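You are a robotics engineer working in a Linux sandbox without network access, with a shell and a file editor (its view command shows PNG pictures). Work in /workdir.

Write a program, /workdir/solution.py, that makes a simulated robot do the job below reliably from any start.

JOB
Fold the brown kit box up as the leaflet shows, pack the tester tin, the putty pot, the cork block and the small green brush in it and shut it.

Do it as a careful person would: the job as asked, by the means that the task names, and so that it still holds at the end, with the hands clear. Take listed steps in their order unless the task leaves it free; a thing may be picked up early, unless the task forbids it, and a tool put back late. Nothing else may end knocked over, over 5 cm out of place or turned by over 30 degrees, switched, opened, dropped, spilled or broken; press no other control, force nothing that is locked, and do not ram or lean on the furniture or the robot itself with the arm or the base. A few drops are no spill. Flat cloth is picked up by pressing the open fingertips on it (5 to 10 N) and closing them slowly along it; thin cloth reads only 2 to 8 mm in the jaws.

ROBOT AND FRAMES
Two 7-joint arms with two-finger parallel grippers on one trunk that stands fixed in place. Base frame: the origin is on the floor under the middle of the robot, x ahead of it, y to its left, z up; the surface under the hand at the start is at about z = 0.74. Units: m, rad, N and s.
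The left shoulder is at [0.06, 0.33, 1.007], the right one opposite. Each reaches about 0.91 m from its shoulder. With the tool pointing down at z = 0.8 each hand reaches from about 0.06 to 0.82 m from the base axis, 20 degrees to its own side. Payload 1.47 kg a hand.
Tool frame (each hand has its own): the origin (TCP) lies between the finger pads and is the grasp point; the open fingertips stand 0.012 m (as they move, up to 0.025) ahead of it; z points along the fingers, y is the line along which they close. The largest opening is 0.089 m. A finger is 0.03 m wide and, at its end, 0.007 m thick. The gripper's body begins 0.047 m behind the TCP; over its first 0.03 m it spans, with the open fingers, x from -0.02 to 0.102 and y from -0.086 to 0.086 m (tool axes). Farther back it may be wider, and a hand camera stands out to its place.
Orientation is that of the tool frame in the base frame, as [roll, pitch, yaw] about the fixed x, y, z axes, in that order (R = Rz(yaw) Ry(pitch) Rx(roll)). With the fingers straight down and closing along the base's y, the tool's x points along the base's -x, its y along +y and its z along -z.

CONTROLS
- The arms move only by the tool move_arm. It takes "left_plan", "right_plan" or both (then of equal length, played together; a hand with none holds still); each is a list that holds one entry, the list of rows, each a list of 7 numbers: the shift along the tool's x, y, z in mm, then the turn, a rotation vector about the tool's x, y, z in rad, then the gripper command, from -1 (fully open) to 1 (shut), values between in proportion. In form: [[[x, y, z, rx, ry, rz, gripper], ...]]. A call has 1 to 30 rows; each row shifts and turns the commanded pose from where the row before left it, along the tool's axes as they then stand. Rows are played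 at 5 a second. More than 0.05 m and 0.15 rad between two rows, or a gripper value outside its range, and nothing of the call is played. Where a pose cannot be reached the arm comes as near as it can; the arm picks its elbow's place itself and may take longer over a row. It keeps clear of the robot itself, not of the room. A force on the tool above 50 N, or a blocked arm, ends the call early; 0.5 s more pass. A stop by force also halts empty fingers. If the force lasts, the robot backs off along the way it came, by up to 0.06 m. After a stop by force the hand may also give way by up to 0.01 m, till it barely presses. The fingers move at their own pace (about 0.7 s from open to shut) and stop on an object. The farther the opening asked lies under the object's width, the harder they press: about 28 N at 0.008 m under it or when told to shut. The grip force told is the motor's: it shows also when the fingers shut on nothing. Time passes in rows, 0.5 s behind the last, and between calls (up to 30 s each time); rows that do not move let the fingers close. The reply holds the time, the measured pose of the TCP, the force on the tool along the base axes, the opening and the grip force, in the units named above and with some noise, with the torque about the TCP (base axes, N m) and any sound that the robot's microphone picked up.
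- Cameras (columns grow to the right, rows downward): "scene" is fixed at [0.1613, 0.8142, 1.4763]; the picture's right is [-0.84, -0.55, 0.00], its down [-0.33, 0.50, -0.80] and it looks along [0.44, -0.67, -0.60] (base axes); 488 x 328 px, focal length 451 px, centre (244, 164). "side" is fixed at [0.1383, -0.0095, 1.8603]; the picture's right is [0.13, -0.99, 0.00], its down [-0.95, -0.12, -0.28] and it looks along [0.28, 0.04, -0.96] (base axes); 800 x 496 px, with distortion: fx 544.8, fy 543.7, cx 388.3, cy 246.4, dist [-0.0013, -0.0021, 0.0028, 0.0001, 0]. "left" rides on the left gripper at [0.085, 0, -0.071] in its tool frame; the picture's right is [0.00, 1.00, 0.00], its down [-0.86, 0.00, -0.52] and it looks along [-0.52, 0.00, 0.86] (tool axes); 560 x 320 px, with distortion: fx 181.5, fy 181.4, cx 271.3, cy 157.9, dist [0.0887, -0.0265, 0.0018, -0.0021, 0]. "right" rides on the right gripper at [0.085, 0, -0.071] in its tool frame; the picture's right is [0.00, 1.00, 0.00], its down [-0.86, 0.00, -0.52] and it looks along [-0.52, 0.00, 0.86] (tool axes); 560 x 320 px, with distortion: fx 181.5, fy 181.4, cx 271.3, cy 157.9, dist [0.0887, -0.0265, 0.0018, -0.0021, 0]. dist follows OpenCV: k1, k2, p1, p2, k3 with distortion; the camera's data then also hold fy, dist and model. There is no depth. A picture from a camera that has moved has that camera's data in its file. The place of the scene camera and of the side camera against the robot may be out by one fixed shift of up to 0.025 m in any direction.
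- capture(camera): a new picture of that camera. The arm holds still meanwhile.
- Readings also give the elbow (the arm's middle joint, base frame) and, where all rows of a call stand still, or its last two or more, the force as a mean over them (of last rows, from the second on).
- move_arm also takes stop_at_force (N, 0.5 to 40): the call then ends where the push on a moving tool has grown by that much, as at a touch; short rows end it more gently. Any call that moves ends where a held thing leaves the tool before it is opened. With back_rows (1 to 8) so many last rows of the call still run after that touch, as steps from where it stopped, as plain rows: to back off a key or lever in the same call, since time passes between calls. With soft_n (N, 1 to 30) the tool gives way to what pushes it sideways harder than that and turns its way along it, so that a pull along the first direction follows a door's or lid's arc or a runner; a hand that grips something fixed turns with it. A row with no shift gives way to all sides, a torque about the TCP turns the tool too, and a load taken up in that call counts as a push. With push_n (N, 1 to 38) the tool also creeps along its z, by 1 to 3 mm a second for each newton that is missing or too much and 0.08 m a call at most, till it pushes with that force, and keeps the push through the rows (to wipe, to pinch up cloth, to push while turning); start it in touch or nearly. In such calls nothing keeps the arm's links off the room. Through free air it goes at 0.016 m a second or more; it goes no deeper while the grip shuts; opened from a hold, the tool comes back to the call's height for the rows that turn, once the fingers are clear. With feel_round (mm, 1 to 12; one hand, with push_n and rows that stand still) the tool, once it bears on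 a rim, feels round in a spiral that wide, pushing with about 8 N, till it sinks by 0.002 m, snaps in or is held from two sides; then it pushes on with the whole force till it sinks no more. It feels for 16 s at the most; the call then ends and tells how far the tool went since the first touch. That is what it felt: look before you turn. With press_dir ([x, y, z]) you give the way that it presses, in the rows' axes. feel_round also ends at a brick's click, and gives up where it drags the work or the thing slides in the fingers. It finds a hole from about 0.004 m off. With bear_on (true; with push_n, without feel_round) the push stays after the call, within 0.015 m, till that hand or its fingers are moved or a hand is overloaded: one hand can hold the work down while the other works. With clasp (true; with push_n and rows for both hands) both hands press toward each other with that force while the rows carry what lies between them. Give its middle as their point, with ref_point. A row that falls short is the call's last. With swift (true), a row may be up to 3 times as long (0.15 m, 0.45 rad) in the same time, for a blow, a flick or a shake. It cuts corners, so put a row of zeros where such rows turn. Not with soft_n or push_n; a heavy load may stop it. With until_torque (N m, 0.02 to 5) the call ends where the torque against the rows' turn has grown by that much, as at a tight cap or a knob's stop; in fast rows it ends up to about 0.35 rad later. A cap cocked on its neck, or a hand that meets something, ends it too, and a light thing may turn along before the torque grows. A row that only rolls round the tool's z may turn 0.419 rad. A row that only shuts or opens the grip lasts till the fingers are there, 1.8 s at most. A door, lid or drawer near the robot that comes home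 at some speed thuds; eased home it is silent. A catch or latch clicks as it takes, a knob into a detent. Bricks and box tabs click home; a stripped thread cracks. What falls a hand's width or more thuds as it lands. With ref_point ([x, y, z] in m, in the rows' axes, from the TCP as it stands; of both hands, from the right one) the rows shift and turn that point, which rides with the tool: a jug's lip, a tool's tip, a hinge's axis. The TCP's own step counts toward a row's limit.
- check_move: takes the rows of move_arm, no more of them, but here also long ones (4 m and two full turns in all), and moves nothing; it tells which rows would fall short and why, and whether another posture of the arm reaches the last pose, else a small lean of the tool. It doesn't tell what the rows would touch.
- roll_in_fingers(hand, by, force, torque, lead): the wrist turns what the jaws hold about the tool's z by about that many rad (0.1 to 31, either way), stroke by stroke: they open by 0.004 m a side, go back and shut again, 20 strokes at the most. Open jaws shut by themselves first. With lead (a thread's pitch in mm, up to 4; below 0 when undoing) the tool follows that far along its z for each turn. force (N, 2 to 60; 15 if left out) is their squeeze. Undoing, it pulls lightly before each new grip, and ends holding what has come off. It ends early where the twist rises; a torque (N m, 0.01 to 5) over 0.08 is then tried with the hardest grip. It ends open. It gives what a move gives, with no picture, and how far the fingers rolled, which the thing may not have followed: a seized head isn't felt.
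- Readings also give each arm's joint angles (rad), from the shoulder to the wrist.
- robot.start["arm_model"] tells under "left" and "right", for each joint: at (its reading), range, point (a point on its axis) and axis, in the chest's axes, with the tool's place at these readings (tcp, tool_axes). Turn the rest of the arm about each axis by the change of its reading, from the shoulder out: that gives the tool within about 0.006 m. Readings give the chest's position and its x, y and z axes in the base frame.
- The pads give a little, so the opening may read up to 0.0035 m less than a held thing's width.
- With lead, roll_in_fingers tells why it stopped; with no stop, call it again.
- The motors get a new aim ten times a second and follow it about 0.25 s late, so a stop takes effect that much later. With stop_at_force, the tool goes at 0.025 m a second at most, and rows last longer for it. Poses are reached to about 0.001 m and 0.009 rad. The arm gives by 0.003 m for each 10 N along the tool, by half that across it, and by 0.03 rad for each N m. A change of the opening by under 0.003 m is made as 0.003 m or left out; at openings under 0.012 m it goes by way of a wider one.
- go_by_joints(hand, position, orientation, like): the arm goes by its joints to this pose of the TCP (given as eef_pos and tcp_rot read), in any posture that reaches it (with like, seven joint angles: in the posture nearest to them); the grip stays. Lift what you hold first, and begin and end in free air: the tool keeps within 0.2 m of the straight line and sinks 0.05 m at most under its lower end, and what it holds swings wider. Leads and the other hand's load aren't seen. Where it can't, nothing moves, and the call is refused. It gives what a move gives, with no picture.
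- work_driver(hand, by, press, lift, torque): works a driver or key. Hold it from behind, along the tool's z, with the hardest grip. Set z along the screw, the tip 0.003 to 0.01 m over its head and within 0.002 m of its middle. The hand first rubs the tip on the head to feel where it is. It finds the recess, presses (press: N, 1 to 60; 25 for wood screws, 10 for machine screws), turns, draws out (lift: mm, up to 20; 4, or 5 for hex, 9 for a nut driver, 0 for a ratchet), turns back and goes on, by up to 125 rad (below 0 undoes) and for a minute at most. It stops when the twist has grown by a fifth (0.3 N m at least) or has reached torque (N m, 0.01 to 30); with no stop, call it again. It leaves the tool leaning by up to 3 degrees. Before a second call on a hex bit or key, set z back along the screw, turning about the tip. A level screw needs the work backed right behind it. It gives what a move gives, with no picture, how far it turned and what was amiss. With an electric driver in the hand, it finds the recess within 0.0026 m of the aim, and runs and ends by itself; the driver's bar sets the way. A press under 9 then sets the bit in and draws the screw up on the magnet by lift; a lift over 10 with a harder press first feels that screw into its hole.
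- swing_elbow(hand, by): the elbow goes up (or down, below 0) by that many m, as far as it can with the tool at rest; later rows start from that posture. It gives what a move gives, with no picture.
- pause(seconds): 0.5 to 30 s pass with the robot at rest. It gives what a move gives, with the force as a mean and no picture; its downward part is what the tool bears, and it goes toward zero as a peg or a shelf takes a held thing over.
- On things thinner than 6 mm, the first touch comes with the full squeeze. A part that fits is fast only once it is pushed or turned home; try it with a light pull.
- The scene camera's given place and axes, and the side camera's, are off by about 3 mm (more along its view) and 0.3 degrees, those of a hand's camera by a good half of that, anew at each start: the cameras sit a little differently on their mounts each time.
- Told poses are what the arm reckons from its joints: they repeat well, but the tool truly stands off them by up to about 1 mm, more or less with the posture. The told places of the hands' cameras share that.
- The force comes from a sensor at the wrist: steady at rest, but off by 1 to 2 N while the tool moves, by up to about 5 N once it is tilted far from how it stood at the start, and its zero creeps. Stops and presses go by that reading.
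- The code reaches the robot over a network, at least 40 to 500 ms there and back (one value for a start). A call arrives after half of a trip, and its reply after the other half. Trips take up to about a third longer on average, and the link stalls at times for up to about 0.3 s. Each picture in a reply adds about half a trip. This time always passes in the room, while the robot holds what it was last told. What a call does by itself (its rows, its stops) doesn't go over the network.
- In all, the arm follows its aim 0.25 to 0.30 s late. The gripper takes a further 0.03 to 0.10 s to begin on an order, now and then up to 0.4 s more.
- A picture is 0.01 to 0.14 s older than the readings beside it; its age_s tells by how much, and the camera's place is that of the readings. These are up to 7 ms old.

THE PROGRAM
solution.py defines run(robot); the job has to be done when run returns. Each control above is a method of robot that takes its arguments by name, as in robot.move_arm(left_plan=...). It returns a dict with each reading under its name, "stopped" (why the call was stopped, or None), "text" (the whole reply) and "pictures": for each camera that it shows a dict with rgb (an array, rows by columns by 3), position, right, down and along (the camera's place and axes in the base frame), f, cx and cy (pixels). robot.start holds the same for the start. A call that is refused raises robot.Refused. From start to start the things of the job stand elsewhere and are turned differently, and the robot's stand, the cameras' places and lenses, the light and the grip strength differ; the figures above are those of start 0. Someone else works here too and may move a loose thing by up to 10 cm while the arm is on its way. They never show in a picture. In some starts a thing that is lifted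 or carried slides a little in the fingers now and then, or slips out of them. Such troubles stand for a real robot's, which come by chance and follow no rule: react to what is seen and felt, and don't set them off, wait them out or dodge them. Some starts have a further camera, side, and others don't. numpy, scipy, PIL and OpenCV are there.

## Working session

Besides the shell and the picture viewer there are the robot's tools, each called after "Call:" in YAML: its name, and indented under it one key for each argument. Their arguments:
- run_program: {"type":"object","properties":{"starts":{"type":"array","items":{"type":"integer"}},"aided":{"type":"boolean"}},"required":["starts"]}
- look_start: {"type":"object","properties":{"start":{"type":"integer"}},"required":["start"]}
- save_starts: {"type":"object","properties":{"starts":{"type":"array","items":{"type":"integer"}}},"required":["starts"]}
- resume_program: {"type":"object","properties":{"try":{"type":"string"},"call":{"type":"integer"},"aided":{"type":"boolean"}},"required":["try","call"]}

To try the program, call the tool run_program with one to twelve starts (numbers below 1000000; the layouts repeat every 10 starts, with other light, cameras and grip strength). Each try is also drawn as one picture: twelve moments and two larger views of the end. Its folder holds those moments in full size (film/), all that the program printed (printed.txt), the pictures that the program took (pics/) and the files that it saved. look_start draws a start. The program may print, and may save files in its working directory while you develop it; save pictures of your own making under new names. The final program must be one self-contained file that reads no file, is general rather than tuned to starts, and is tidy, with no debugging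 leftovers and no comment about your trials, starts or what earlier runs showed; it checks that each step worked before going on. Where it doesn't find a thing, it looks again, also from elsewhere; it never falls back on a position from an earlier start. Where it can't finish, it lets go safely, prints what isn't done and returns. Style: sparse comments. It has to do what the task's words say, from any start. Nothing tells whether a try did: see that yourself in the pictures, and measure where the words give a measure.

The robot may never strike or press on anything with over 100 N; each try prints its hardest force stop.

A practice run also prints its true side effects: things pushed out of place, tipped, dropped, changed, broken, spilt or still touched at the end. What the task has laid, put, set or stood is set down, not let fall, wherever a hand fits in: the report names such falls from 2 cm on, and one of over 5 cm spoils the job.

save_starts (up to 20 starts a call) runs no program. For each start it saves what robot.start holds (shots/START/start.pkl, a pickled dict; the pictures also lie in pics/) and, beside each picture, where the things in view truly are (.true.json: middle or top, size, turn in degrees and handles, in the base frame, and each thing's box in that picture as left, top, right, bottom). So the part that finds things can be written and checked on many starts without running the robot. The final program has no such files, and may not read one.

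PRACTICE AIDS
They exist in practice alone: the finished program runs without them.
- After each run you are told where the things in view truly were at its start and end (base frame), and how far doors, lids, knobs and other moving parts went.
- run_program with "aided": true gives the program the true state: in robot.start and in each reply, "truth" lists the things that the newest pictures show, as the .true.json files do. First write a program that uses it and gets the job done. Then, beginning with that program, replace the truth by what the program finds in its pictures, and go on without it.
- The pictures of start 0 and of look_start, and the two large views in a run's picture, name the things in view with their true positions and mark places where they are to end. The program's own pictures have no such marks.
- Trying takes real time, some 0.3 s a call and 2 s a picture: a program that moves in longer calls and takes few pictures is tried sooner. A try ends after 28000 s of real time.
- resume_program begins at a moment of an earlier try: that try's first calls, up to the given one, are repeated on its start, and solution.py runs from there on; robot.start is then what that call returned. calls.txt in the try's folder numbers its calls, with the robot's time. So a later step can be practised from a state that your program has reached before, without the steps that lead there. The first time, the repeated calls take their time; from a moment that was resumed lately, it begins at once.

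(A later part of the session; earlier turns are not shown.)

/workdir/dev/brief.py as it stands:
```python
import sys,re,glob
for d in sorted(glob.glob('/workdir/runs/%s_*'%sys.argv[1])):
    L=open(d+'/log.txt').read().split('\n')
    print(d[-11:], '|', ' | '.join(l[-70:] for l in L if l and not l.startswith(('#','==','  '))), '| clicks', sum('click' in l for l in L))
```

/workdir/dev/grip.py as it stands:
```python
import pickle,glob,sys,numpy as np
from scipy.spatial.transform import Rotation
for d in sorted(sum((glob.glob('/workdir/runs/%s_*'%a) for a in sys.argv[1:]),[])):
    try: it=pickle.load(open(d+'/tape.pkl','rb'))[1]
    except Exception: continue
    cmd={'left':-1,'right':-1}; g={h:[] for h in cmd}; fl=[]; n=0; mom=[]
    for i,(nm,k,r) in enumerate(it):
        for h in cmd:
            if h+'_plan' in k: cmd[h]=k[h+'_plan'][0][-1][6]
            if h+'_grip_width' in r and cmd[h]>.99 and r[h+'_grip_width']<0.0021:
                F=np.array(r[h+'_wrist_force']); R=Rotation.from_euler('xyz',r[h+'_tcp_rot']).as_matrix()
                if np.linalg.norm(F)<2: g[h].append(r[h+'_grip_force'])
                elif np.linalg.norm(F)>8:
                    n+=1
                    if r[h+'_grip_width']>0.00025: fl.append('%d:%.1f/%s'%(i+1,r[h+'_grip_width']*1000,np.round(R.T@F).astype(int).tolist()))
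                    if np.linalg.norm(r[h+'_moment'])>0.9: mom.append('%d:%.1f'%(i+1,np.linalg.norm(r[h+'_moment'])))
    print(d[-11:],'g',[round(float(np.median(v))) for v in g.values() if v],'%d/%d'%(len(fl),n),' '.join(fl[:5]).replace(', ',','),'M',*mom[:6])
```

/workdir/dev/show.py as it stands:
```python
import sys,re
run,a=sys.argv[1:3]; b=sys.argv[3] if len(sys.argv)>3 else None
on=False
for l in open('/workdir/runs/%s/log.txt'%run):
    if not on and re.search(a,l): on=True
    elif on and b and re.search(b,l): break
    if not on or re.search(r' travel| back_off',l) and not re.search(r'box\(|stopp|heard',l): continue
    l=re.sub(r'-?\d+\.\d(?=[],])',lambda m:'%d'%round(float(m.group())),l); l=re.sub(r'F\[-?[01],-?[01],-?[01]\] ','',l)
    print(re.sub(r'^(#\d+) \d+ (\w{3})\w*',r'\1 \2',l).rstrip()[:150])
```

Call:
run_program:
  starts: [59,56,57,58]

```text
start 59: the program ran to its end; ended at 672 s after 278 calls; force stops 0; side effects: none; picture: runs/053_start59/film.png
truly, at the start (base frame, m): brown kit box middle [0.457, 0.085, 0.741], turned -105.0 degrees; tester tin middle [0.377, 0.361, 0.751], turned -52.0 degrees; brown kit box inside top [0.458, 0.085, 0.743], turned -105.0 degrees; putty pot middle [0.377, -0.151, 0.751], turned -13.0 degrees; cork block middle [0.489, 0.372, 0.75], turned 56.0 degrees; small green brush middle [0.513, -0.281, 0.748], turned 57.0 degrees; brown kit box left front ear middle [0.391, 0.238, 0.741], turned to -0.0 degrees (shut 90.0, open 0.0); brown kit box left side middle [0.49, 0.212, 0.741], turned to 0.0 degrees (shut 90.0, open 0.0); brown kit box front wall middle [0.359, 0.111, 0.741], turned to -0.0 degrees (shut 90.0, open 0.0); brown kit box wall top middle [0.332, 0.118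, 0.741], turned to -0.0 degrees (shut 90.0, open 0.0); brown kit box left back ear middle [0.587, 0.187, 0.741], turned to 0.0 degrees (shut 90.0, open 0.0); brown kit box inner wall middle [0.305, 0.125, 0.741], turned to -0.0 degrees (shut 90.0, open 0.0); brown kit box right side middle [0.423, -0.041, 0.741], turned to 0.0 degrees (shut 90.0, open 0.0); brown kit box right front ear middle [0.324, -0.015, 0.741], turned to -0.0 degrees (shut 90.0, open 0.0); brown kit box right back ear middle [0.521, -0.067, 0.741], turned to 0.0 degrees (shut 90.0, open 0.0); brown kit box back wall middle [0.555, 0.06, 0.741], turned to -0.0 degrees (shut 90.0, open 0.0)
truly, at the end (base frame, m): brown kit box middle [0.474, 0.031, 0.741], turned -94.0 degrees; tester tin middle [0.47, 0.094, 0.754], turned -91.0 degrees; brown kit box inside top [0.476, 0.031, 0.743], turned -94.0 degrees; putty pot middle [0.462, -0.037, 0.754], turned 13.0 degrees; cork block middle [0.453, 0.028, 0.753], turned 176.0 degrees; small green brush middle [0.519, 0.025, 0.751], turned 87.0 degrees; brown kit box right lid wing middle [0.578, -0.077, 0.853], turned to 93.6 degrees (shut 90.0, open 0.0); brown kit box wall top middle [0.401, 0.035, 0.791], turned to 88.3 degrees (shut 90.0, open 0.0); brown kit box lid flap middle [0.606, 0.023, 0.93], turned to 53.2 degrees (shut 90.0, open 0.0); brown kit box front wall middle [0.397, 0.036, 0.766], turned to 89.4 degrees (shut 90.0, open 0.0); brown kit box inner wall middle [0.404, 0.035, 0.767], turned to 90.9 degrees (shut 90.0, open 0.0); brown kit box left front ear middle [0.406, 0.112, 0.765], turned to 89.6 degrees (shut 90.0, open 0.0); brown kit box lid middle [0.602, 0.023, 0.846], turned to 32.0 degrees (shut 90.0, open 0.0);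 brown kit box right front ear middle [0.396, -0.041, 0.766], turned to 89.6 degrees (shut 90.0, open 0.0); brown kit box left side middle [0.481, 0.136, 0.766], turned to 91.4 degrees (shut 90.0, open 0.0); brown kit box left lid wing middle [0.591, 0.124, 0.853], turned to 94.8 degrees (shut 90.0, open 0.0)
truly, parts that move: brown kit box left front ear turns from 90 (shut) to 0 (open) degrees: -0 at the start, -56.2 to 166.5 on the way, 89.6 at the end; brown kit box left side turns from 90 (shut) to 0 (open) degrees: 0 at the start, 0 to 153.9 on the way, 91.4 at the end; brown kit box front wall turns from 90 (shut) to 0 (open) degrees: -0 at the start, -0 to 90.7 on the way, 89.4 at the end; brown kit box wall top turns from 90 (shut) to 0 (open) degrees: -0 at the start, -0 to 97 on the way, 88.3 at the end; brown kit box left back ear turns from 90 (shut) to 0 (open) degrees: 0 at the start, -56.1 to 167.5 on the way, 93.6 at the end; brown kit box inner wall turns from 90 (shut) to 0 (open) degrees: -0 at the start, -0 to 109.1 on the way, 90.9 at the end; brown kit box right side turns from 90 (shut) to 0 (open) degrees: 0 at the start, 0 to 151.5 on the way, 90.6 at the end; brown kit box right front ear turns from 90 (shut) to 0 (open) degrees: -0 at the start, -47.8 to 167.7 on the way, 89.6 at the end

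start 56: the program ran to its end; ended at 550 s after 245 calls; force stops 0; side effects: none; picture: runs/053_start56/film.png
truly, at the start (base frame, m): brown kit box middle [0.548, -0.068, 0.741], turned -71.0 degrees; tester tin middle [0.41, 0.163, 0.751], turned 149.0 degrees; brown kit box inside top [0.55, -0.067, 0.743], turned -71.0 degrees; putty pot middle [0.396, -0.317, 0.751], turned -7.0 degrees; cork block middle [0.567, 0.217, 0.75], turned -112.0 degrees; small green brush middle [0.555, -0.36, 0.748], turned -157.0 degrees; brown kit box left side middle [0.506, 0.056, 0.741], turned to 0.0 degrees (shut 90.0, open 0.0); brown kit box left front ear middle [0.409, 0.023, 0.741], turned to -0.0 degrees (shut 90.0, open 0.0); brown kit box left back ear middle [0.601, 0.089, 0.741], turned to 0.0 degrees (shut 90.0, open 0.0); brown kit box right front ear middle [0.494, -0.225, 0.741], turned to -0.0 degrees (shut 90.0, open 0.0); brown kit box inner wall middle [0.4, -0.119, 0.741], turned to -0.0 degrees (shut 90.0, open 0.0); brown kit box front wall middle [0.453, -0.101, 0.741], turned to -0.0 degrees (shut 90.0, open 0.0); brown kit box wall top middle [0.426, -0.11, 0.741], turned to -0.0 degrees (shut 90.0, open 0.0); brown kit box left lid wing middle [0.698, 0.111, 0.741], turned to 0.0 degrees (shut 90.0, open 0.0); brown kit box back wall middle [0.644, -0.035, 0.741], turned to -0.0 degrees (shut 90.0, open 0.0); brown kit box right side middle [0.591, -0.192, 0.741], turned to 0.0 degrees (shut 90.0, open 0.0)
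truly, at the end (base frame, m): brown kit box middle [0.468, -0.041, 0.741], turned -93.0 degrees; tester tin middle [0.465, 0.025, 0.754], turned 111.0 degrees; brown kit box inside top [0.47, -0.041, 0.743], turned -93.0 degrees; putty pot middle [0.456, -0.108, 0.754], turned 17.0 degrees; cork block middle [0.45, -0.042, 0.753], turned -3.0 degrees; small green brush middle [0.514, -0.042, 0.751], turned -94.0 degrees; brown kit box wall top middle [0.395, -0.036, 0.79], turned to 90.6 degrees (shut 90.0, open 0.0); brown kit box lid flap middle [0.403, -0.037, 0.768], turned to 86.3 degrees (shut 90.0, open 0.0); brown kit box front wall middle [0.392, -0.036, 0.766], turned to 89.4 degrees (shut 90.0, open 0.0); brown kit box inner wall middle [0.399, -0.036, 0.766], turned to 88.6 degrees (shut 90.0, open 0.0); brown kit box lid middle [0.475, -0.041, 0.789], turned to 93.4 degrees (shut 90.0, open 0.0); brown kit box left front ear middle [0.4, 0.04, 0.765], turned to 89.6 degrees (shut 90.0, open 0.0); brown kit box right front ear middle [0.391, -0.113, 0.765], turned to 89.6 degrees (shut 90.0, open 0.0); brown kit box right lid wing middle [0.467, -0.141, 0.771], turned to 93.8 degrees (shut 90.0, open 0.0); brown kit box left lid wing middle [0.479, 0.06, 0.771], turned to 94.2 degrees (shut 90.0, open 0.0); brown kit box right side middle [0.462, -0.146, 0.766], turned to 91.1 degrees (shut 90.0, open 0.0)
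truly, parts that move: brown kit box left side turns from 90 (shut) to 0 (open) degrees: 0 at the start, 0 to 153 on the way, 91.4 at the end; brown kit box left front ear turns from 90 (shut) to 0 (open) degrees: -0 at the start, -53 to 166.1 on the way, 89.6 at the end; brown kit box left back ear turns from 90 (shut) to 0 (open) degrees: 0 at the start, -52.9 to 169.9 on the way, 90.3 at the end; brown kit box right front ear turns from 90 (shut) to 0 (open) degrees: -0 at the start, -51.6 to 164.9 on the way, 89.6 at the end; brown kit box inner wall turns from 90 (shut) to 0 (open) degrees: -0 at the start, -0 to 108.9 on the way, 88.6 at the end; brown kit box front wall turns from 90 (shut) to 0 (open) degrees: -0 at the start, -0 to 90.7 on the way, 89.4 at the end; brown kit box wall top turns from 90 (shut) to 0 (open) degrees: -0 at the start, -0 to 97.5 on the way, 90.6 at the end; brown kit box left lid wing turns from 90 (shut) to 0 (open) degrees: 0 at the start, 0 to 159.6 on the way, 94.2 at the end

start 57: the program ran to its end; ended at 583 s after 259 calls; force stops 0; side effects: none; picture: runs/053_start57/film.png
truly, at the start (base frame, m): brown kit box middle [0.544, -0.008, 0.741], turned -105.0 degrees; tester tin middle [0.483, 0.263, 0.751], turned -143.0 degrees; brown kit box inside top [0.546, -0.009, 0.743], turned -105.0 degrees; putty pot middle [0.445, -0.198, 0.751], turned 122.0 degrees; cork block middle [0.601, 0.247, 0.75], turned 68.0 degrees; small green brush middle [0.568, -0.262, 0.748], turned 72.0 degrees; brown kit box left front ear middle [0.479, 0.145, 0.741], turned to -0.0 degrees (shut 90.0, open 0.0); brown kit box right front ear middle [0.412, -0.109, 0.741], turned to -0.0 degrees (shut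 90.0, open 0.0); brown kit box right side middle [0.51, -0.135, 0.741], turned to 0.0 degrees (shut 90.0, open 0.0); brown kit box inner wall middle [0.393, 0.032, 0.741], turned to -0.0 degrees (shut 90.0, open 0.0); brown kit box wall top middle [0.419, 0.025, 0.741], turned to -0.0 degrees (shut 90.0, open 0.0); brown kit box front wall middle [0.446, 0.018, 0.741], turned to -0.0 degrees (shut 90.0, open 0.0); brown kit box left side middle [0.578, 0.118, 0.741], turned to 0.0 degrees (shut 90.0, open 0.0); brown kit box right back ear middle [0.608, -0.161, 0.741], turned to 0.0 degrees (shut 90.0, open 0.0); brown kit box left back ear middle [0.675, 0.092, 0.741], turned to 0.0 degrees (shut 90.0, open 0.0); brown kit box back wall middle [0.642, -0.034, 0.741], turned to -0.0 degrees (shut 90.0, open 0.0)
truly, at the end (base frame, m): brown kit box middle [0.469, -0.01, 0.741], turned -92.0 degrees; tester tin middle [0.466, 0.055, 0.754], turned 178.0 degrees; brown kit box inside top [0.471, -0.01, 0.743], turned -92.0 degrees; putty pot middle [0.459, -0.077, 0.754], turned 151.0 degrees; cork block middle [0.451, -0.011, 0.753], turned 177.0 degrees; small green brush middle [0.515, -0.013, 0.751], turned 87.0 degrees; brown kit box wall top middle [0.396, -0.007, 0.791], turned to 89.4 degrees (shut 90.0, open 0.0); brown kit box lid flap middle [0.404, -0.007, 0.768], turned to 86.4 degrees (shut 90.0, open 0.0); brown kit box lid middle [0.476, -0.01, 0.79], turned to 93.2 degrees (shut 90.0, open 0.0); brown kit box front wall middle [0.392, -0.007, 0.766], turned to 89.4 degrees (shut 90.0, open 0.0); brown kit box inner wall middle [0.4, -0.007, 0.767], turned to 89.8 degrees (shut 90.0, open 0.0); brown kit box left front ear middle [0.399, 0.07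, 0.766], turned to 89.6 degrees (shut 90.0, open 0.0); brown kit box right front ear middle [0.393, -0.083, 0.765], turned to 89.6 degrees (shut 90.0, open 0.0); brown kit box right lid wing middle [0.469, -0.111, 0.771], turned to 94.5 degrees (shut 90.0, open 0.0); brown kit box left lid wing middle [0.478, 0.09, 0.771], turned to 95.7 degrees (shut 90.0, open 0.0); brown kit box right side middle [0.465, -0.116, 0.766], turned to 91.4 degrees (shut 90.0, open 0.0)
truly, parts that move: brown kit box left front ear turns from 90 (shut) to 0 (open) degrees: -0 at the start, -58.7 to 167.3 on the way, 89.6 at the end; brown kit box right front ear turns from 90 (shut) to 0 (open) degrees: -0 at the start, -53.3 to 170.7 on the way, 89.6 at the end; brown kit box right side turns from 90 (shut) to 0 (open) degrees: 0 at the start, 0 to 153 on the way, 91.4 at the end; brown kit box inner wall turns from 90 (shut) to 0 (open) degrees: -0 at the start, -0 to 109.2 on the way, 89.8 at the end; brown kit box wall top turns from 90 (shut) to 0 (open) degrees: -0 at the start, -0 to 97 on the way, 89.4 at the end; brown kit box front wall turns from 90 (shut) to 0 (open) degrees: -0 at the start, -0 to 90.7 on the way, 89.4 at the end; brown kit box left side turns from 90 (shut) to 0 (open) degrees: 0 at the start, 0 to 154.7 on the way, 90 at the end; brown kit box right back ear turns from 90 (shut) to 0 (open) degrees: 0 at the start, -53.2 to 169.5 on the way, 89.5 at the end

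start 58: the program ran to its end; ended at 609 s after 266 calls; force stops 4, the hardest at 70 N; side effects: none; picture: runs/053_start58/film.png
truly, at the start (base frame, m): brown kit box middle [0.519, -0.129, 0.741], turned -89.0 degrees; tester tin middle [0.36, 0.149, 0.751], turned -139.0 degrees; brown kit box inside top [0.521, -0.129, 0.743], turned -89.0 degrees; putty pot middle [0.341, -0.325, 0.751], turned -12.0 degrees; cork block middle [0.511, 0.165, 0.75], turned -37.0 degrees; small green brush middle [0.476, -0.387, 0.748], turned 41.0 degrees; brown kit box left front ear middle [0.415, 0.0, 0.741], turned to -0.0 degrees (shut 90.0, open 0.0); brown kit box left side middle [0.517, 0.002, 0.741], turned to 0.0 degrees (shut 90.0, open 0.0); brown kit box right front ear middle [0.419, -0.262, 0.741], turned to -0.0 degrees (shut 90.0, open 0.0); brown kit box right side middle [0.522, -0.261, 0.741], turned to 0.0 degrees (shut 90.0, open 0.0); brown kit box left back ear middle [0.618, 0.003, 0.741], turned to 0.0 degrees (shut 90.0, open 0.0); brown kit box front wall middle [0.418, -0.131, 0.741], turned to -0.0 degrees (shut 90.0, open 0.0); brown kit box wall top middle [0.39, -0.132, 0.741], turned to -0.0 degrees (shut 90.0, open 0.0); brown kit box right back ear middle [0.623, -0.258, 0.741], turned to 0.0 degrees (shut 90.0, open 0.0); brown kit box inner wall middle [0.363, -0.132, 0.741], turned to -0.0 degrees (shut 90.0, open 0.0); brown kit box back wall middle [0.621, -0.128, 0.741], turned to -0.0 degrees (shut 90.0, open 0.0)
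truly, at the end (base frame, m): brown kit box middle [0.503, -0.097, 0.742], turned -90.0 degrees; tester tin middle [0.495, -0.03, 0.755], turned -167.0 degrees; brown kit box inside top [0.505, -0.097, 0.743], turned -90.0 degrees; putty pot middle [0.494, -0.163, 0.754], turned 15.0 degrees; cork block middle [0.484, -0.097, 0.753], turned -1.0 degrees; small green brush middle [0.548, -0.095, 0.751], turned 90.0 degrees; brown kit box lid flap middle [0.44, -0.096, 0.809], turned to 89.4 degrees (shut 90.0, open 0.0); brown kit box wall top middle [0.43, -0.096, 0.79], turned to 94.9 degrees (shut 90.0, open 0.0); brown kit box lid middle [0.514, -0.097, 0.81], turned to 78.5 degrees (shut 90.0, open 0.0); brown kit box right lid wing middle [0.506, -0.197, 0.792], turned to 93.7 degrees (shut 90.0, open 0.0); brown kit box left front ear middle [0.43, -0.019, 0.766], turned to 89.6 degrees (shut 90.0, open 0.0); brown kit box front wall middle [0.426, -0.096, 0.766], turned to 89.4 degrees (shut 90.0, open 0.0); brown kit box inner wall middle [0.433, -0.096, 0.766], turned to 84.2 degrees (shut 90.0, open 0.0); brown kit box left lid wing middle [0.507, 0.004, 0.792], turned to 93.5 degrees (shut 90.0, open 0.0); brown kit box right side middle [0.503, -0.202, 0.766], turned to 91.5 degrees (shut 90.0, open 0.0); brown kit box right back ear middle [0.576, -0.175, 0.765], turned to 89.4 degrees (shut 90.0, open 0.0)
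truly, parts that move: brown kit box left front ear turns from 90 (shut) to 0 (open) degrees: -0 at the start, -43 to 168.2 on the way, 89.6 at the end; brown kit box left side turns from 90 (shut) to 0 (open) degrees: 0 at the start, 0 to 150.3 on the way, 89.9 at the end; brown kit box right front ear turns from 90 (shut) to 0 (open) degrees: -0 at the start, -56 to 168.8 on the way, 89.6 at the end; brown kit box right side turns from 90 (shut) to 0 (open) degrees: 0 at the start, 0 to 153.9 on the way, 91.5 at the end; brown kit box left back ear turns from 90 (shut) to 0 (open) degrees: 0 at the start, -43 to 166 on the way, 89.3 at the end; brown kit box front wall turns from 90 (shut) to 0 (open) degrees: -0 at the start, -0 to 90.7 on the way, 89.4 at the end; brown kit box wall top turns from 90 (shut) to 0 (open) degrees: -0 at the start, -0 to 96.5 on the way, 94.9 at the end; brown kit box right back ear turns from 90 (shut) to 0 (open) degrees: 0 at the start, -56 to 168.5 on the way, 89.4 at the end
```

```bash
cd /workdir; python3 dev/brief.py 053; python3 dev/grip.py 053; python3 dev/show.py 053_start59 '== shutting' | head -70; echo; python3 dev/show.py 053_start58 '== shutting' | head -60
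```

```text
053_start56 | survey | The box is folded, packed and shut. | clicks 1
053_start57 | survey | The box is folded, packed and shut. | clicks 1
053_start58 | survey | s are from after the stop); the commanded pose is now the measured one | s are from after the stop); the commanded pose is now the measured one | s are from after the stop); the commanded pose is now the measured one | s are from after the stop); the commanded pose is now the measured one | Stopped at shutting the lid. Not done: shutting the box. | clicks 1
053_start59 | survey | shutting the lid: the right hand fell short | shutting the lid: the right hand fell short | shutting the lid: the right hand fell short | shutting the lid: the right hand fell short | Stopped at shutting the lid. Not done: shutting the box. | clicks 1
053_start56 g [18, 18] 0/83  M
053_start57 g [23, 23] 0/86  M
053_start58 g [18, 18] 0/82  M
053_start59 g [23, 23] 0/97  M
== shutting the lid
  look [471.9  32.5  -1] sup 0.37  bw 40 lid 0 flap 51
#213 swi L[-83,25,46] F[-3,1,23] R[272,-191,120]
#214 swi R[271,-55,48]
#215 swi R[24,-55,137]
#216 swi R[13,-55,123]
#217 swi R[3,-56,105] F[0,1,2]
#218 tuc L[-84,14,100]
#219 tuc R[62,-25,112] w86 q[0,1,0,0,0,2,2] right hand out of reach, approached as far as the arm can: row 7 (row 7: the arm is stretched; short by 0.
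shutting the lid: the right hand fell short
  look [470.7  33.2  -2] sup 0.37  bw 46 lid 27 flap 65
#228 swi L[-84,26,46] F[-4,1,23] R[273,-190,118]
#229 swi R[273,-55,50]
#230 swi R[24,-55,137]
#231 swi R[14,-54,124]
#232 swi R[4,-55,106]
#233 tuc L[-83,14,99]
#234 tuc R[63,-24,112] w86 q[0,1,0,0,0,2,2] right hand out of reach, approached as far as the arm can: row 7 (row 7: the arm is stretched; short by 0.
shutting the lid: the right hand fell short
  look [469.2  31.9  -2] sup 0.39  bw 46 lid 27 flap 65
#243 swi L[-84,26,45] F[-2,1,19] R[273,-190,117]
#244 swi R[272,-54,48]
#245 swi R[25,-54,136]
#246 swi R[13,-55,123]
#247 swi R[4,-55,105]
#248 tuc L[-84,14,99]
#249 tuc R[64,-24,111] w86 q[0,1,0,0,0,2,2] right hand out of reach, approached as far as the arm can: row 7 (row 7: the arm is stretched; short by 0.
shutting the lid: the right hand fell short
  look [471.1  31.2  -3] sup 0.37  bw 48 lid 25 flap 67
#259 swi L[-84,25,46] F[-3,0,20] R[273,-189,119]
#260 swi R[272,-53,48]
#261 swi R[24,-53,137]
#262 swi R[13,-53,124]
#263 swi R[4,-54,106]
#264 tuc L[-84,13,100]
#265 tuc R[63,-22,112] w86 q[0,1,0,0,0,2,2] right hand out of reach, approached as far as the arm can: row 7 (row 7: the arm is stretched; short by 0.
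shutting the lid: the right hand fell short
  look [471.8  30.4  -4] sup 0.37  bw 48 lid 25 flap 67
Stopped at shutting the lid. Not done: shutting the box.
#278 wit L[-83,26,220] w25 R[154,-184,219] w25

== shutting the lid
  look [470.9 -68.8  -2] sup 0.40  bw 40 lid 0 flap 49
#218 swi L[-83,26,48] F[-3,2,23] R[272,-190,118]
#219 swi R[271,-55,48]
#220 swi R[24,-55,137]
#221 swi R[14,-56,123]
#222 swi R[3,-55,105]
#223 tuc L[-83,14,100] F[-1,0,2]
#224 tuc R[66,-20,109] w86
#225 tuc R[45,-21,60] w86
#226 tuc L[-76,15,72] F[-5,0,1] R[41,-21,53] F[6,1,2] w88
#227 tuc L[-79,13,57] F[-6,0,5] R[39,-20,54] F[5,0,9] w90
#228 tuc R[40,-20,55] F[1,-1,16] w90
#229 tuc L[-36,11,96]
#230 tuc L[-27,6,93] F[0,1,4] R[42,-21,56] F[1,1,4] w87 stopped in row 5 (left hand): the force on the tool passed its limit at 55 N (the readings
shutting the lid: stopped in row 5 (left hand): the force on the tool passed its limit at 55 N (the readings are from after the stop); the commanded p
  look [471.7 -68.8  -3] sup 0.40  bw 86 lid 78 flap 87
#239 wor L[-42,17,93] F[-1,1,4] R[155,-186,150] stopped in row 5 (left hand): the force on the tool passed its limit at 59 N (the readings
shutting the lid: stopped in row 5 (left hand): the force on the tool passed its limit at 59 N (the readings are from after the stop); the commanded p
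  look [481.5 -76.8  -2] sup 0.39  bw 86 lid 78 flap 87
#247 wor L[-41,14,93] F[-1,1,4] R[46,-184,150] stopped in row 6 (left hand): the force on the tool passed its limit at 70 N (the readings
shutting the lid: stopped in row 6 (left hand): the force on the tool passed its limit at 70 N (the readings are from after the stop); the commanded p
  look [492.5 -85.2  -1] sup 0.32  bw 76 lid 89 flap 74
#255 wor L[-43,15,93] F[-1,1,4] R[44,-183,150] stopped in row 6 (left hand): the force on the tool passed its limit at 68 N (the readings
shutting the lid: stopped in row 6 (left hand): the force on the tool passed its limit at 68 N (the readings are from after the stop); the commanded p
  look [504.1 -95.5   1] sup 0.39  bw 86 lid 78 flap 89
Stopped at shutting the lid. Not done: shutting the box.
#266 wit L[-96,36,218] w25 R[42,-180,219] w25
```

```bash
cd /workdir && for r in 053_start56 053_start57 053_start58 049_start41 049_start42 049_start45 048_start30 048_start33 048_start34; do echo $r; python3 dev/show.py $r '== shutting' | grep -v " swi R" | sed -n 2,13p | cut -c1-130 | grep -v "wit\|The box"; done
```

```text
053_start56
  look [471.5 -42.3  -2] sup 0.40  bw 40 lid 0 flap 51
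#219 swi L[-83,25,49] F[-2,4,27] R[272,-190,119]
#224 tuc L[-83,13,100] F[1,-1,2]
#225 tuc R[67,-20,109] w86
#226 tuc R[45,-20,59] w86
#227 tuc L[-75,14,72] F[-3,0,2] R[41,-21,53] F[5,1,1] w88
#228 tuc L[-80,15,53] F[-3,0,0] R[38,-20,48] F[5,0,1] w87
#229 tuc R[38,-20,47] F[2,0,4] w87
#230 tuc L[-95,13,83] F[2,0,0] R[36,-20,46] w85 stopped in row 3 (right hand): the held thing left the tool; the commanded pose is
#231 tuc L[-37,11,95]
#232 tuc L[-36,10,58] F[2,0,2] R[38,-20,47] w85
#234 tuc R[57,-21,117] w85
053_start57
  look [474.  -10.5  -1] sup 0.43  bw 40 lid 0 flap 51
#233 swi L[-83,25,49] F[-1,0,27] R[272,-190,119]
#238 tuc L[-84,13,100]
#239 tuc R[65,-21,109] w86 q[0,1,0,0,0,2,2]
#240 tuc R[45,-20,59] w86
#241 tuc L[-76,13,72] F[-4,0,0] R[40,-20,54] F[6,0,1] w87
#242 tuc L[-80,14,54] F[-4,-1,0] R[38,-20,49] F[6,1,1] w87
#243 tuc R[38,-20,48] F[3,1,4] w87
#244 tuc L[-95,13,77] R[36,-20,46] F[1,0,2] w86 stopped in row 3 (right hand): the held thing left the tool; the commanded pose is
#245 tuc L[-36,12,95]
#246 tuc L[-36,11,57] R[38,-20,46] w86
#248 tuc R[57,-20,117] w86
053_start58
  look [470.9 -68.8  -2] sup 0.40  bw 40 lid 0 flap 49
#218 swi L[-83,26,48] F[-3,2,23] R[272,-190,118]
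#223 tuc L[-83,14,100] F[-1,0,2]
#224 tuc R[66,-20,109] w86
#225 tuc R[45,-21,60] w86
#226 tuc L[-76,15,72] F[-5,0,1] R[41,-21,53] F[6,1,2] w88
#227 tuc L[-79,13,57] F[-6,0,5] R[39,-20,54] F[5,0,9] w90
#228 tuc R[40,-20,55] F[1,-1,16] w90
#229 tuc L[-36,11,96]
#230 tuc L[-27,6,93] F[0,1,4] R[42,-21,56] F[1,1,4] w87 stopped in row 5 (left hand): the force on the tool passed its limit at 55
shutting the lid: stopped in row 5 (left hand): the force on the tool passed its limit at 55 N (the readings are from after the st
  look [471.7 -68.8  -3] sup 0.40  bw 86 lid 78 flap 87
049_start41
  look [468.7 -37.6  -1] sup 0.40  bw 40 lid 0 flap 45
#241 swi L[-83,27,46] F[-2,2,20] R[272,-190,118]
#246 tuc L[-84,14,100]
#247 tuc R[66,-20,110] w86
#248 tuc R[46,-20,60] w86
#249 tuc L[-76,14,72] F[-6,0,0] R[41,-21,54] F[6,0,2] w88
#250 tuc L[-80,15,54] F[-5,0,0] R[38,-20,49] F[6,0,2] w87
#251 tuc R[38,-20,47] F[3,0,4] w88
#252 tuc L[-96,14,76] R[36,-20,46] F[1,0,2] w86 stopped in row 3 (right hand): the held thing left the tool; the commanded pose is
#253 tuc L[-37,11,96]
#254 tuc L[-37,11,57] R[38,-20,46] w86
#256 tuc R[58,-20,117] w86
049_start42
  look [472.3 -42.3  -1] sup 0.42  bw 40 lid 0 flap 49
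#227 swi L[-83,25,48] F[-2,2,26] R[272,-190,119]
#232 tuc L[-84,13,100] F[0,-1,2]
#233 tuc R[66,-19,108] w86
#234 tuc R[45,-19,59] w86
#235 tuc L[-76,14,73] F[-5,-1,1] R[41,-20,53] F[6,1,1] w88
#236 tuc L[-79,15,54] F[-4,1,0] R[38,-20,48] F[4,0,2] w88
#237 tuc R[38,-20,47] F[1,0,5] w88
#238 tuc L[-37,10,96]
#239 tuc L[-37,10,66] R[38,-20,47] w86 stopped in row 3 (right hand): the held thing left the tool; the commanded pose is now the
#240 tuc L[-37,11,58] R[38,-20,48] w86
#242 tuc R[58,-20,117] w86
049_start45
  look [471.3 -38.9  -2] sup 0.45  bw 40 lid 0 flap 51
#226 swi L[-83,26,48] F[-2,3,24] R[272,-191,120]
#231 tuc L[-83,13,100] F[0,-1,2]
#232 tuc R[66,-20,109] w86
#233 tuc R[44,-20,60] w86
#234 tuc L[-75,14,72] F[-5,-1,1] R[41,-21,54] F[6,0,0] w88
#235 tuc L[-79,14,54] F[-4,0,0] R[38,-20,49] F[5,0,1] w87
#236 tuc R[38,-20,48] F[3,0,2] w88
#237 tuc L[-36,11,96] R[37,-21,47] w86 stopped in row 5 (right hand): the held thing left the tool; the commanded pose is now the
#238 tuc L[-37,11,95]
#239 tuc L[-37,11,57] F[0,0,2] R[37,-20,47] w86
#241 tuc R[57,-20,118] w86
048_start30
  look [473.2 -39.2  -1] sup 0.40 err(0,-1,0) bw 40/40 lid 0/0 flap 51/54
#222 swi L[-83,26,48] F[-2,3,25] R[272,-190,119]
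#227 tuc L[-84,13,100] F[-1,-1,2] flap=63 lid=62
#228 tuc R[67,-20,109] w86 bw=90
#229 tuc R[45,-20,59] w86
#230 tuc L[-76,14,72] F[-5,0,1] R[41,-20,53] F[6,0,1] w87 bw=87 flap=94 lid=74
#231 tuc L[-79,14,54] F[-4,0,0] R[38,-20,48] F[5,0,1] w87 lid=82 box(-1,1,-1)
#232 tuc R[38,-20,47] F[3,0,4] w87 lid=84 rbe=90 box(-1,1,-1)
#233 tuc L[-38,11,96] flap=92 lbe=90 box(-1,1,-1)
#234 tuc L[-36,11,65] R[38,-20,47] w86 flap=89 lid=90 box(-2,1,-1) stopped in row 3 (right hand): the held thing left the tool; th
#235 tuc L[-37,10,57] R[38,-20,47] w86 flap=86 lid=93 box(-2,1,-1)
#237 tuc R[57,-20,117] w86 box(-2,1,-1)
048_start33
#211 tra L[-94,184,236] R[-86,-196,235] box(2,1,0)
#213 tra L[-84,25,128] R[150,-190,151] box(2,1,0)
  look [470.    3.   -1] sup 0.42 err(-2,-2,0) bw 40/40 lid 0/0 flap 49/53
#216 swi L[-84,24,47] F[-2,-1,23] R[272,-190,119] box(2,2,-0)
#221 tuc L[-84,13,100] flap=59 lid=62 box(2,2,-0)
#222 tuc R[65,-23,110] w86 bw=90 box(2,2,-0) right hand out of reach, approached as far as the arm can: row 7 (row 7: the arm is s
#224 tuc R[44,-21,60] w87 box(2,2,-0)
#225 tuc L[-76,13,72] F[-6,1,0] R[40,-22,54] F[6,0,0] w87 bw=88 flap=95 lid=74 box(-0,1,-1)
#226 tuc L[-80,14,54] F[-4,1,0] R[37,-22,48] F[5,0,1] w87 flap=92 lid=83 box(-2,2,-1)
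#227 tuc R[37,-21,47] F[1,0,5] w87 lid=85 rbe=90 box(-1,2,-1)
#228 tuc L[-85,13,59] R[37,-21,46] w86 box(-2,2,-2) stopped in row 1 (right hand): the held thing left the tool; the commanded pos
#229 tuc L[-36,11,95] lbe=90 box(-2,2,-2)
048_start34
#222 tra L[-100,225,235] R[-86,-154,236] box(-1,-1,1)
#224 tra L[-84,25,127] R[150,-189,150] box(-1,-1,1)
  look [473.4 -39.4  -2] sup 0.41 err(2,1,-1) bw 40/39 lid 0/0 flap 45/52
#227 swi L[-83,25,49] F[-3,4,29] R[272,-190,119] box(-2,-1,1)
#232 tuc L[-84,13,100] F[-1,0,2] flap=60 lid=63 box(-1,-1,-0)
#233 tuc R[67,-20,109] w86 bw=90
#234 tuc R[45,-20,59] w86
#235 tuc L[-76,14,72] F[-6,-1,1] R[40,-21,53] F[6,1,0] w87 bw=86 flap=95 lid=76 rbe=94 box(-1,-1,-1)
#236 tuc L[-80,14,53] F[-5,0,1] R[38,-20,48] F[5,0,1] w87 flap=92 lid=83 rbe=90 box(-1,-1,-1)
#237 tuc R[38,-20,48] F[3,1,4] w87 box(-1,-1,-1)
#238 tuc L[-37,11,95] lbe=89 lid=85 box(-1,-1,-1)
#239 tuc L[-36,10,64] F[0,0,2] R[38,-21,47] w86 flap=89 lid=90 box(-2,-1,-1) stopped in row 3 (right hand): the held thing left th
```

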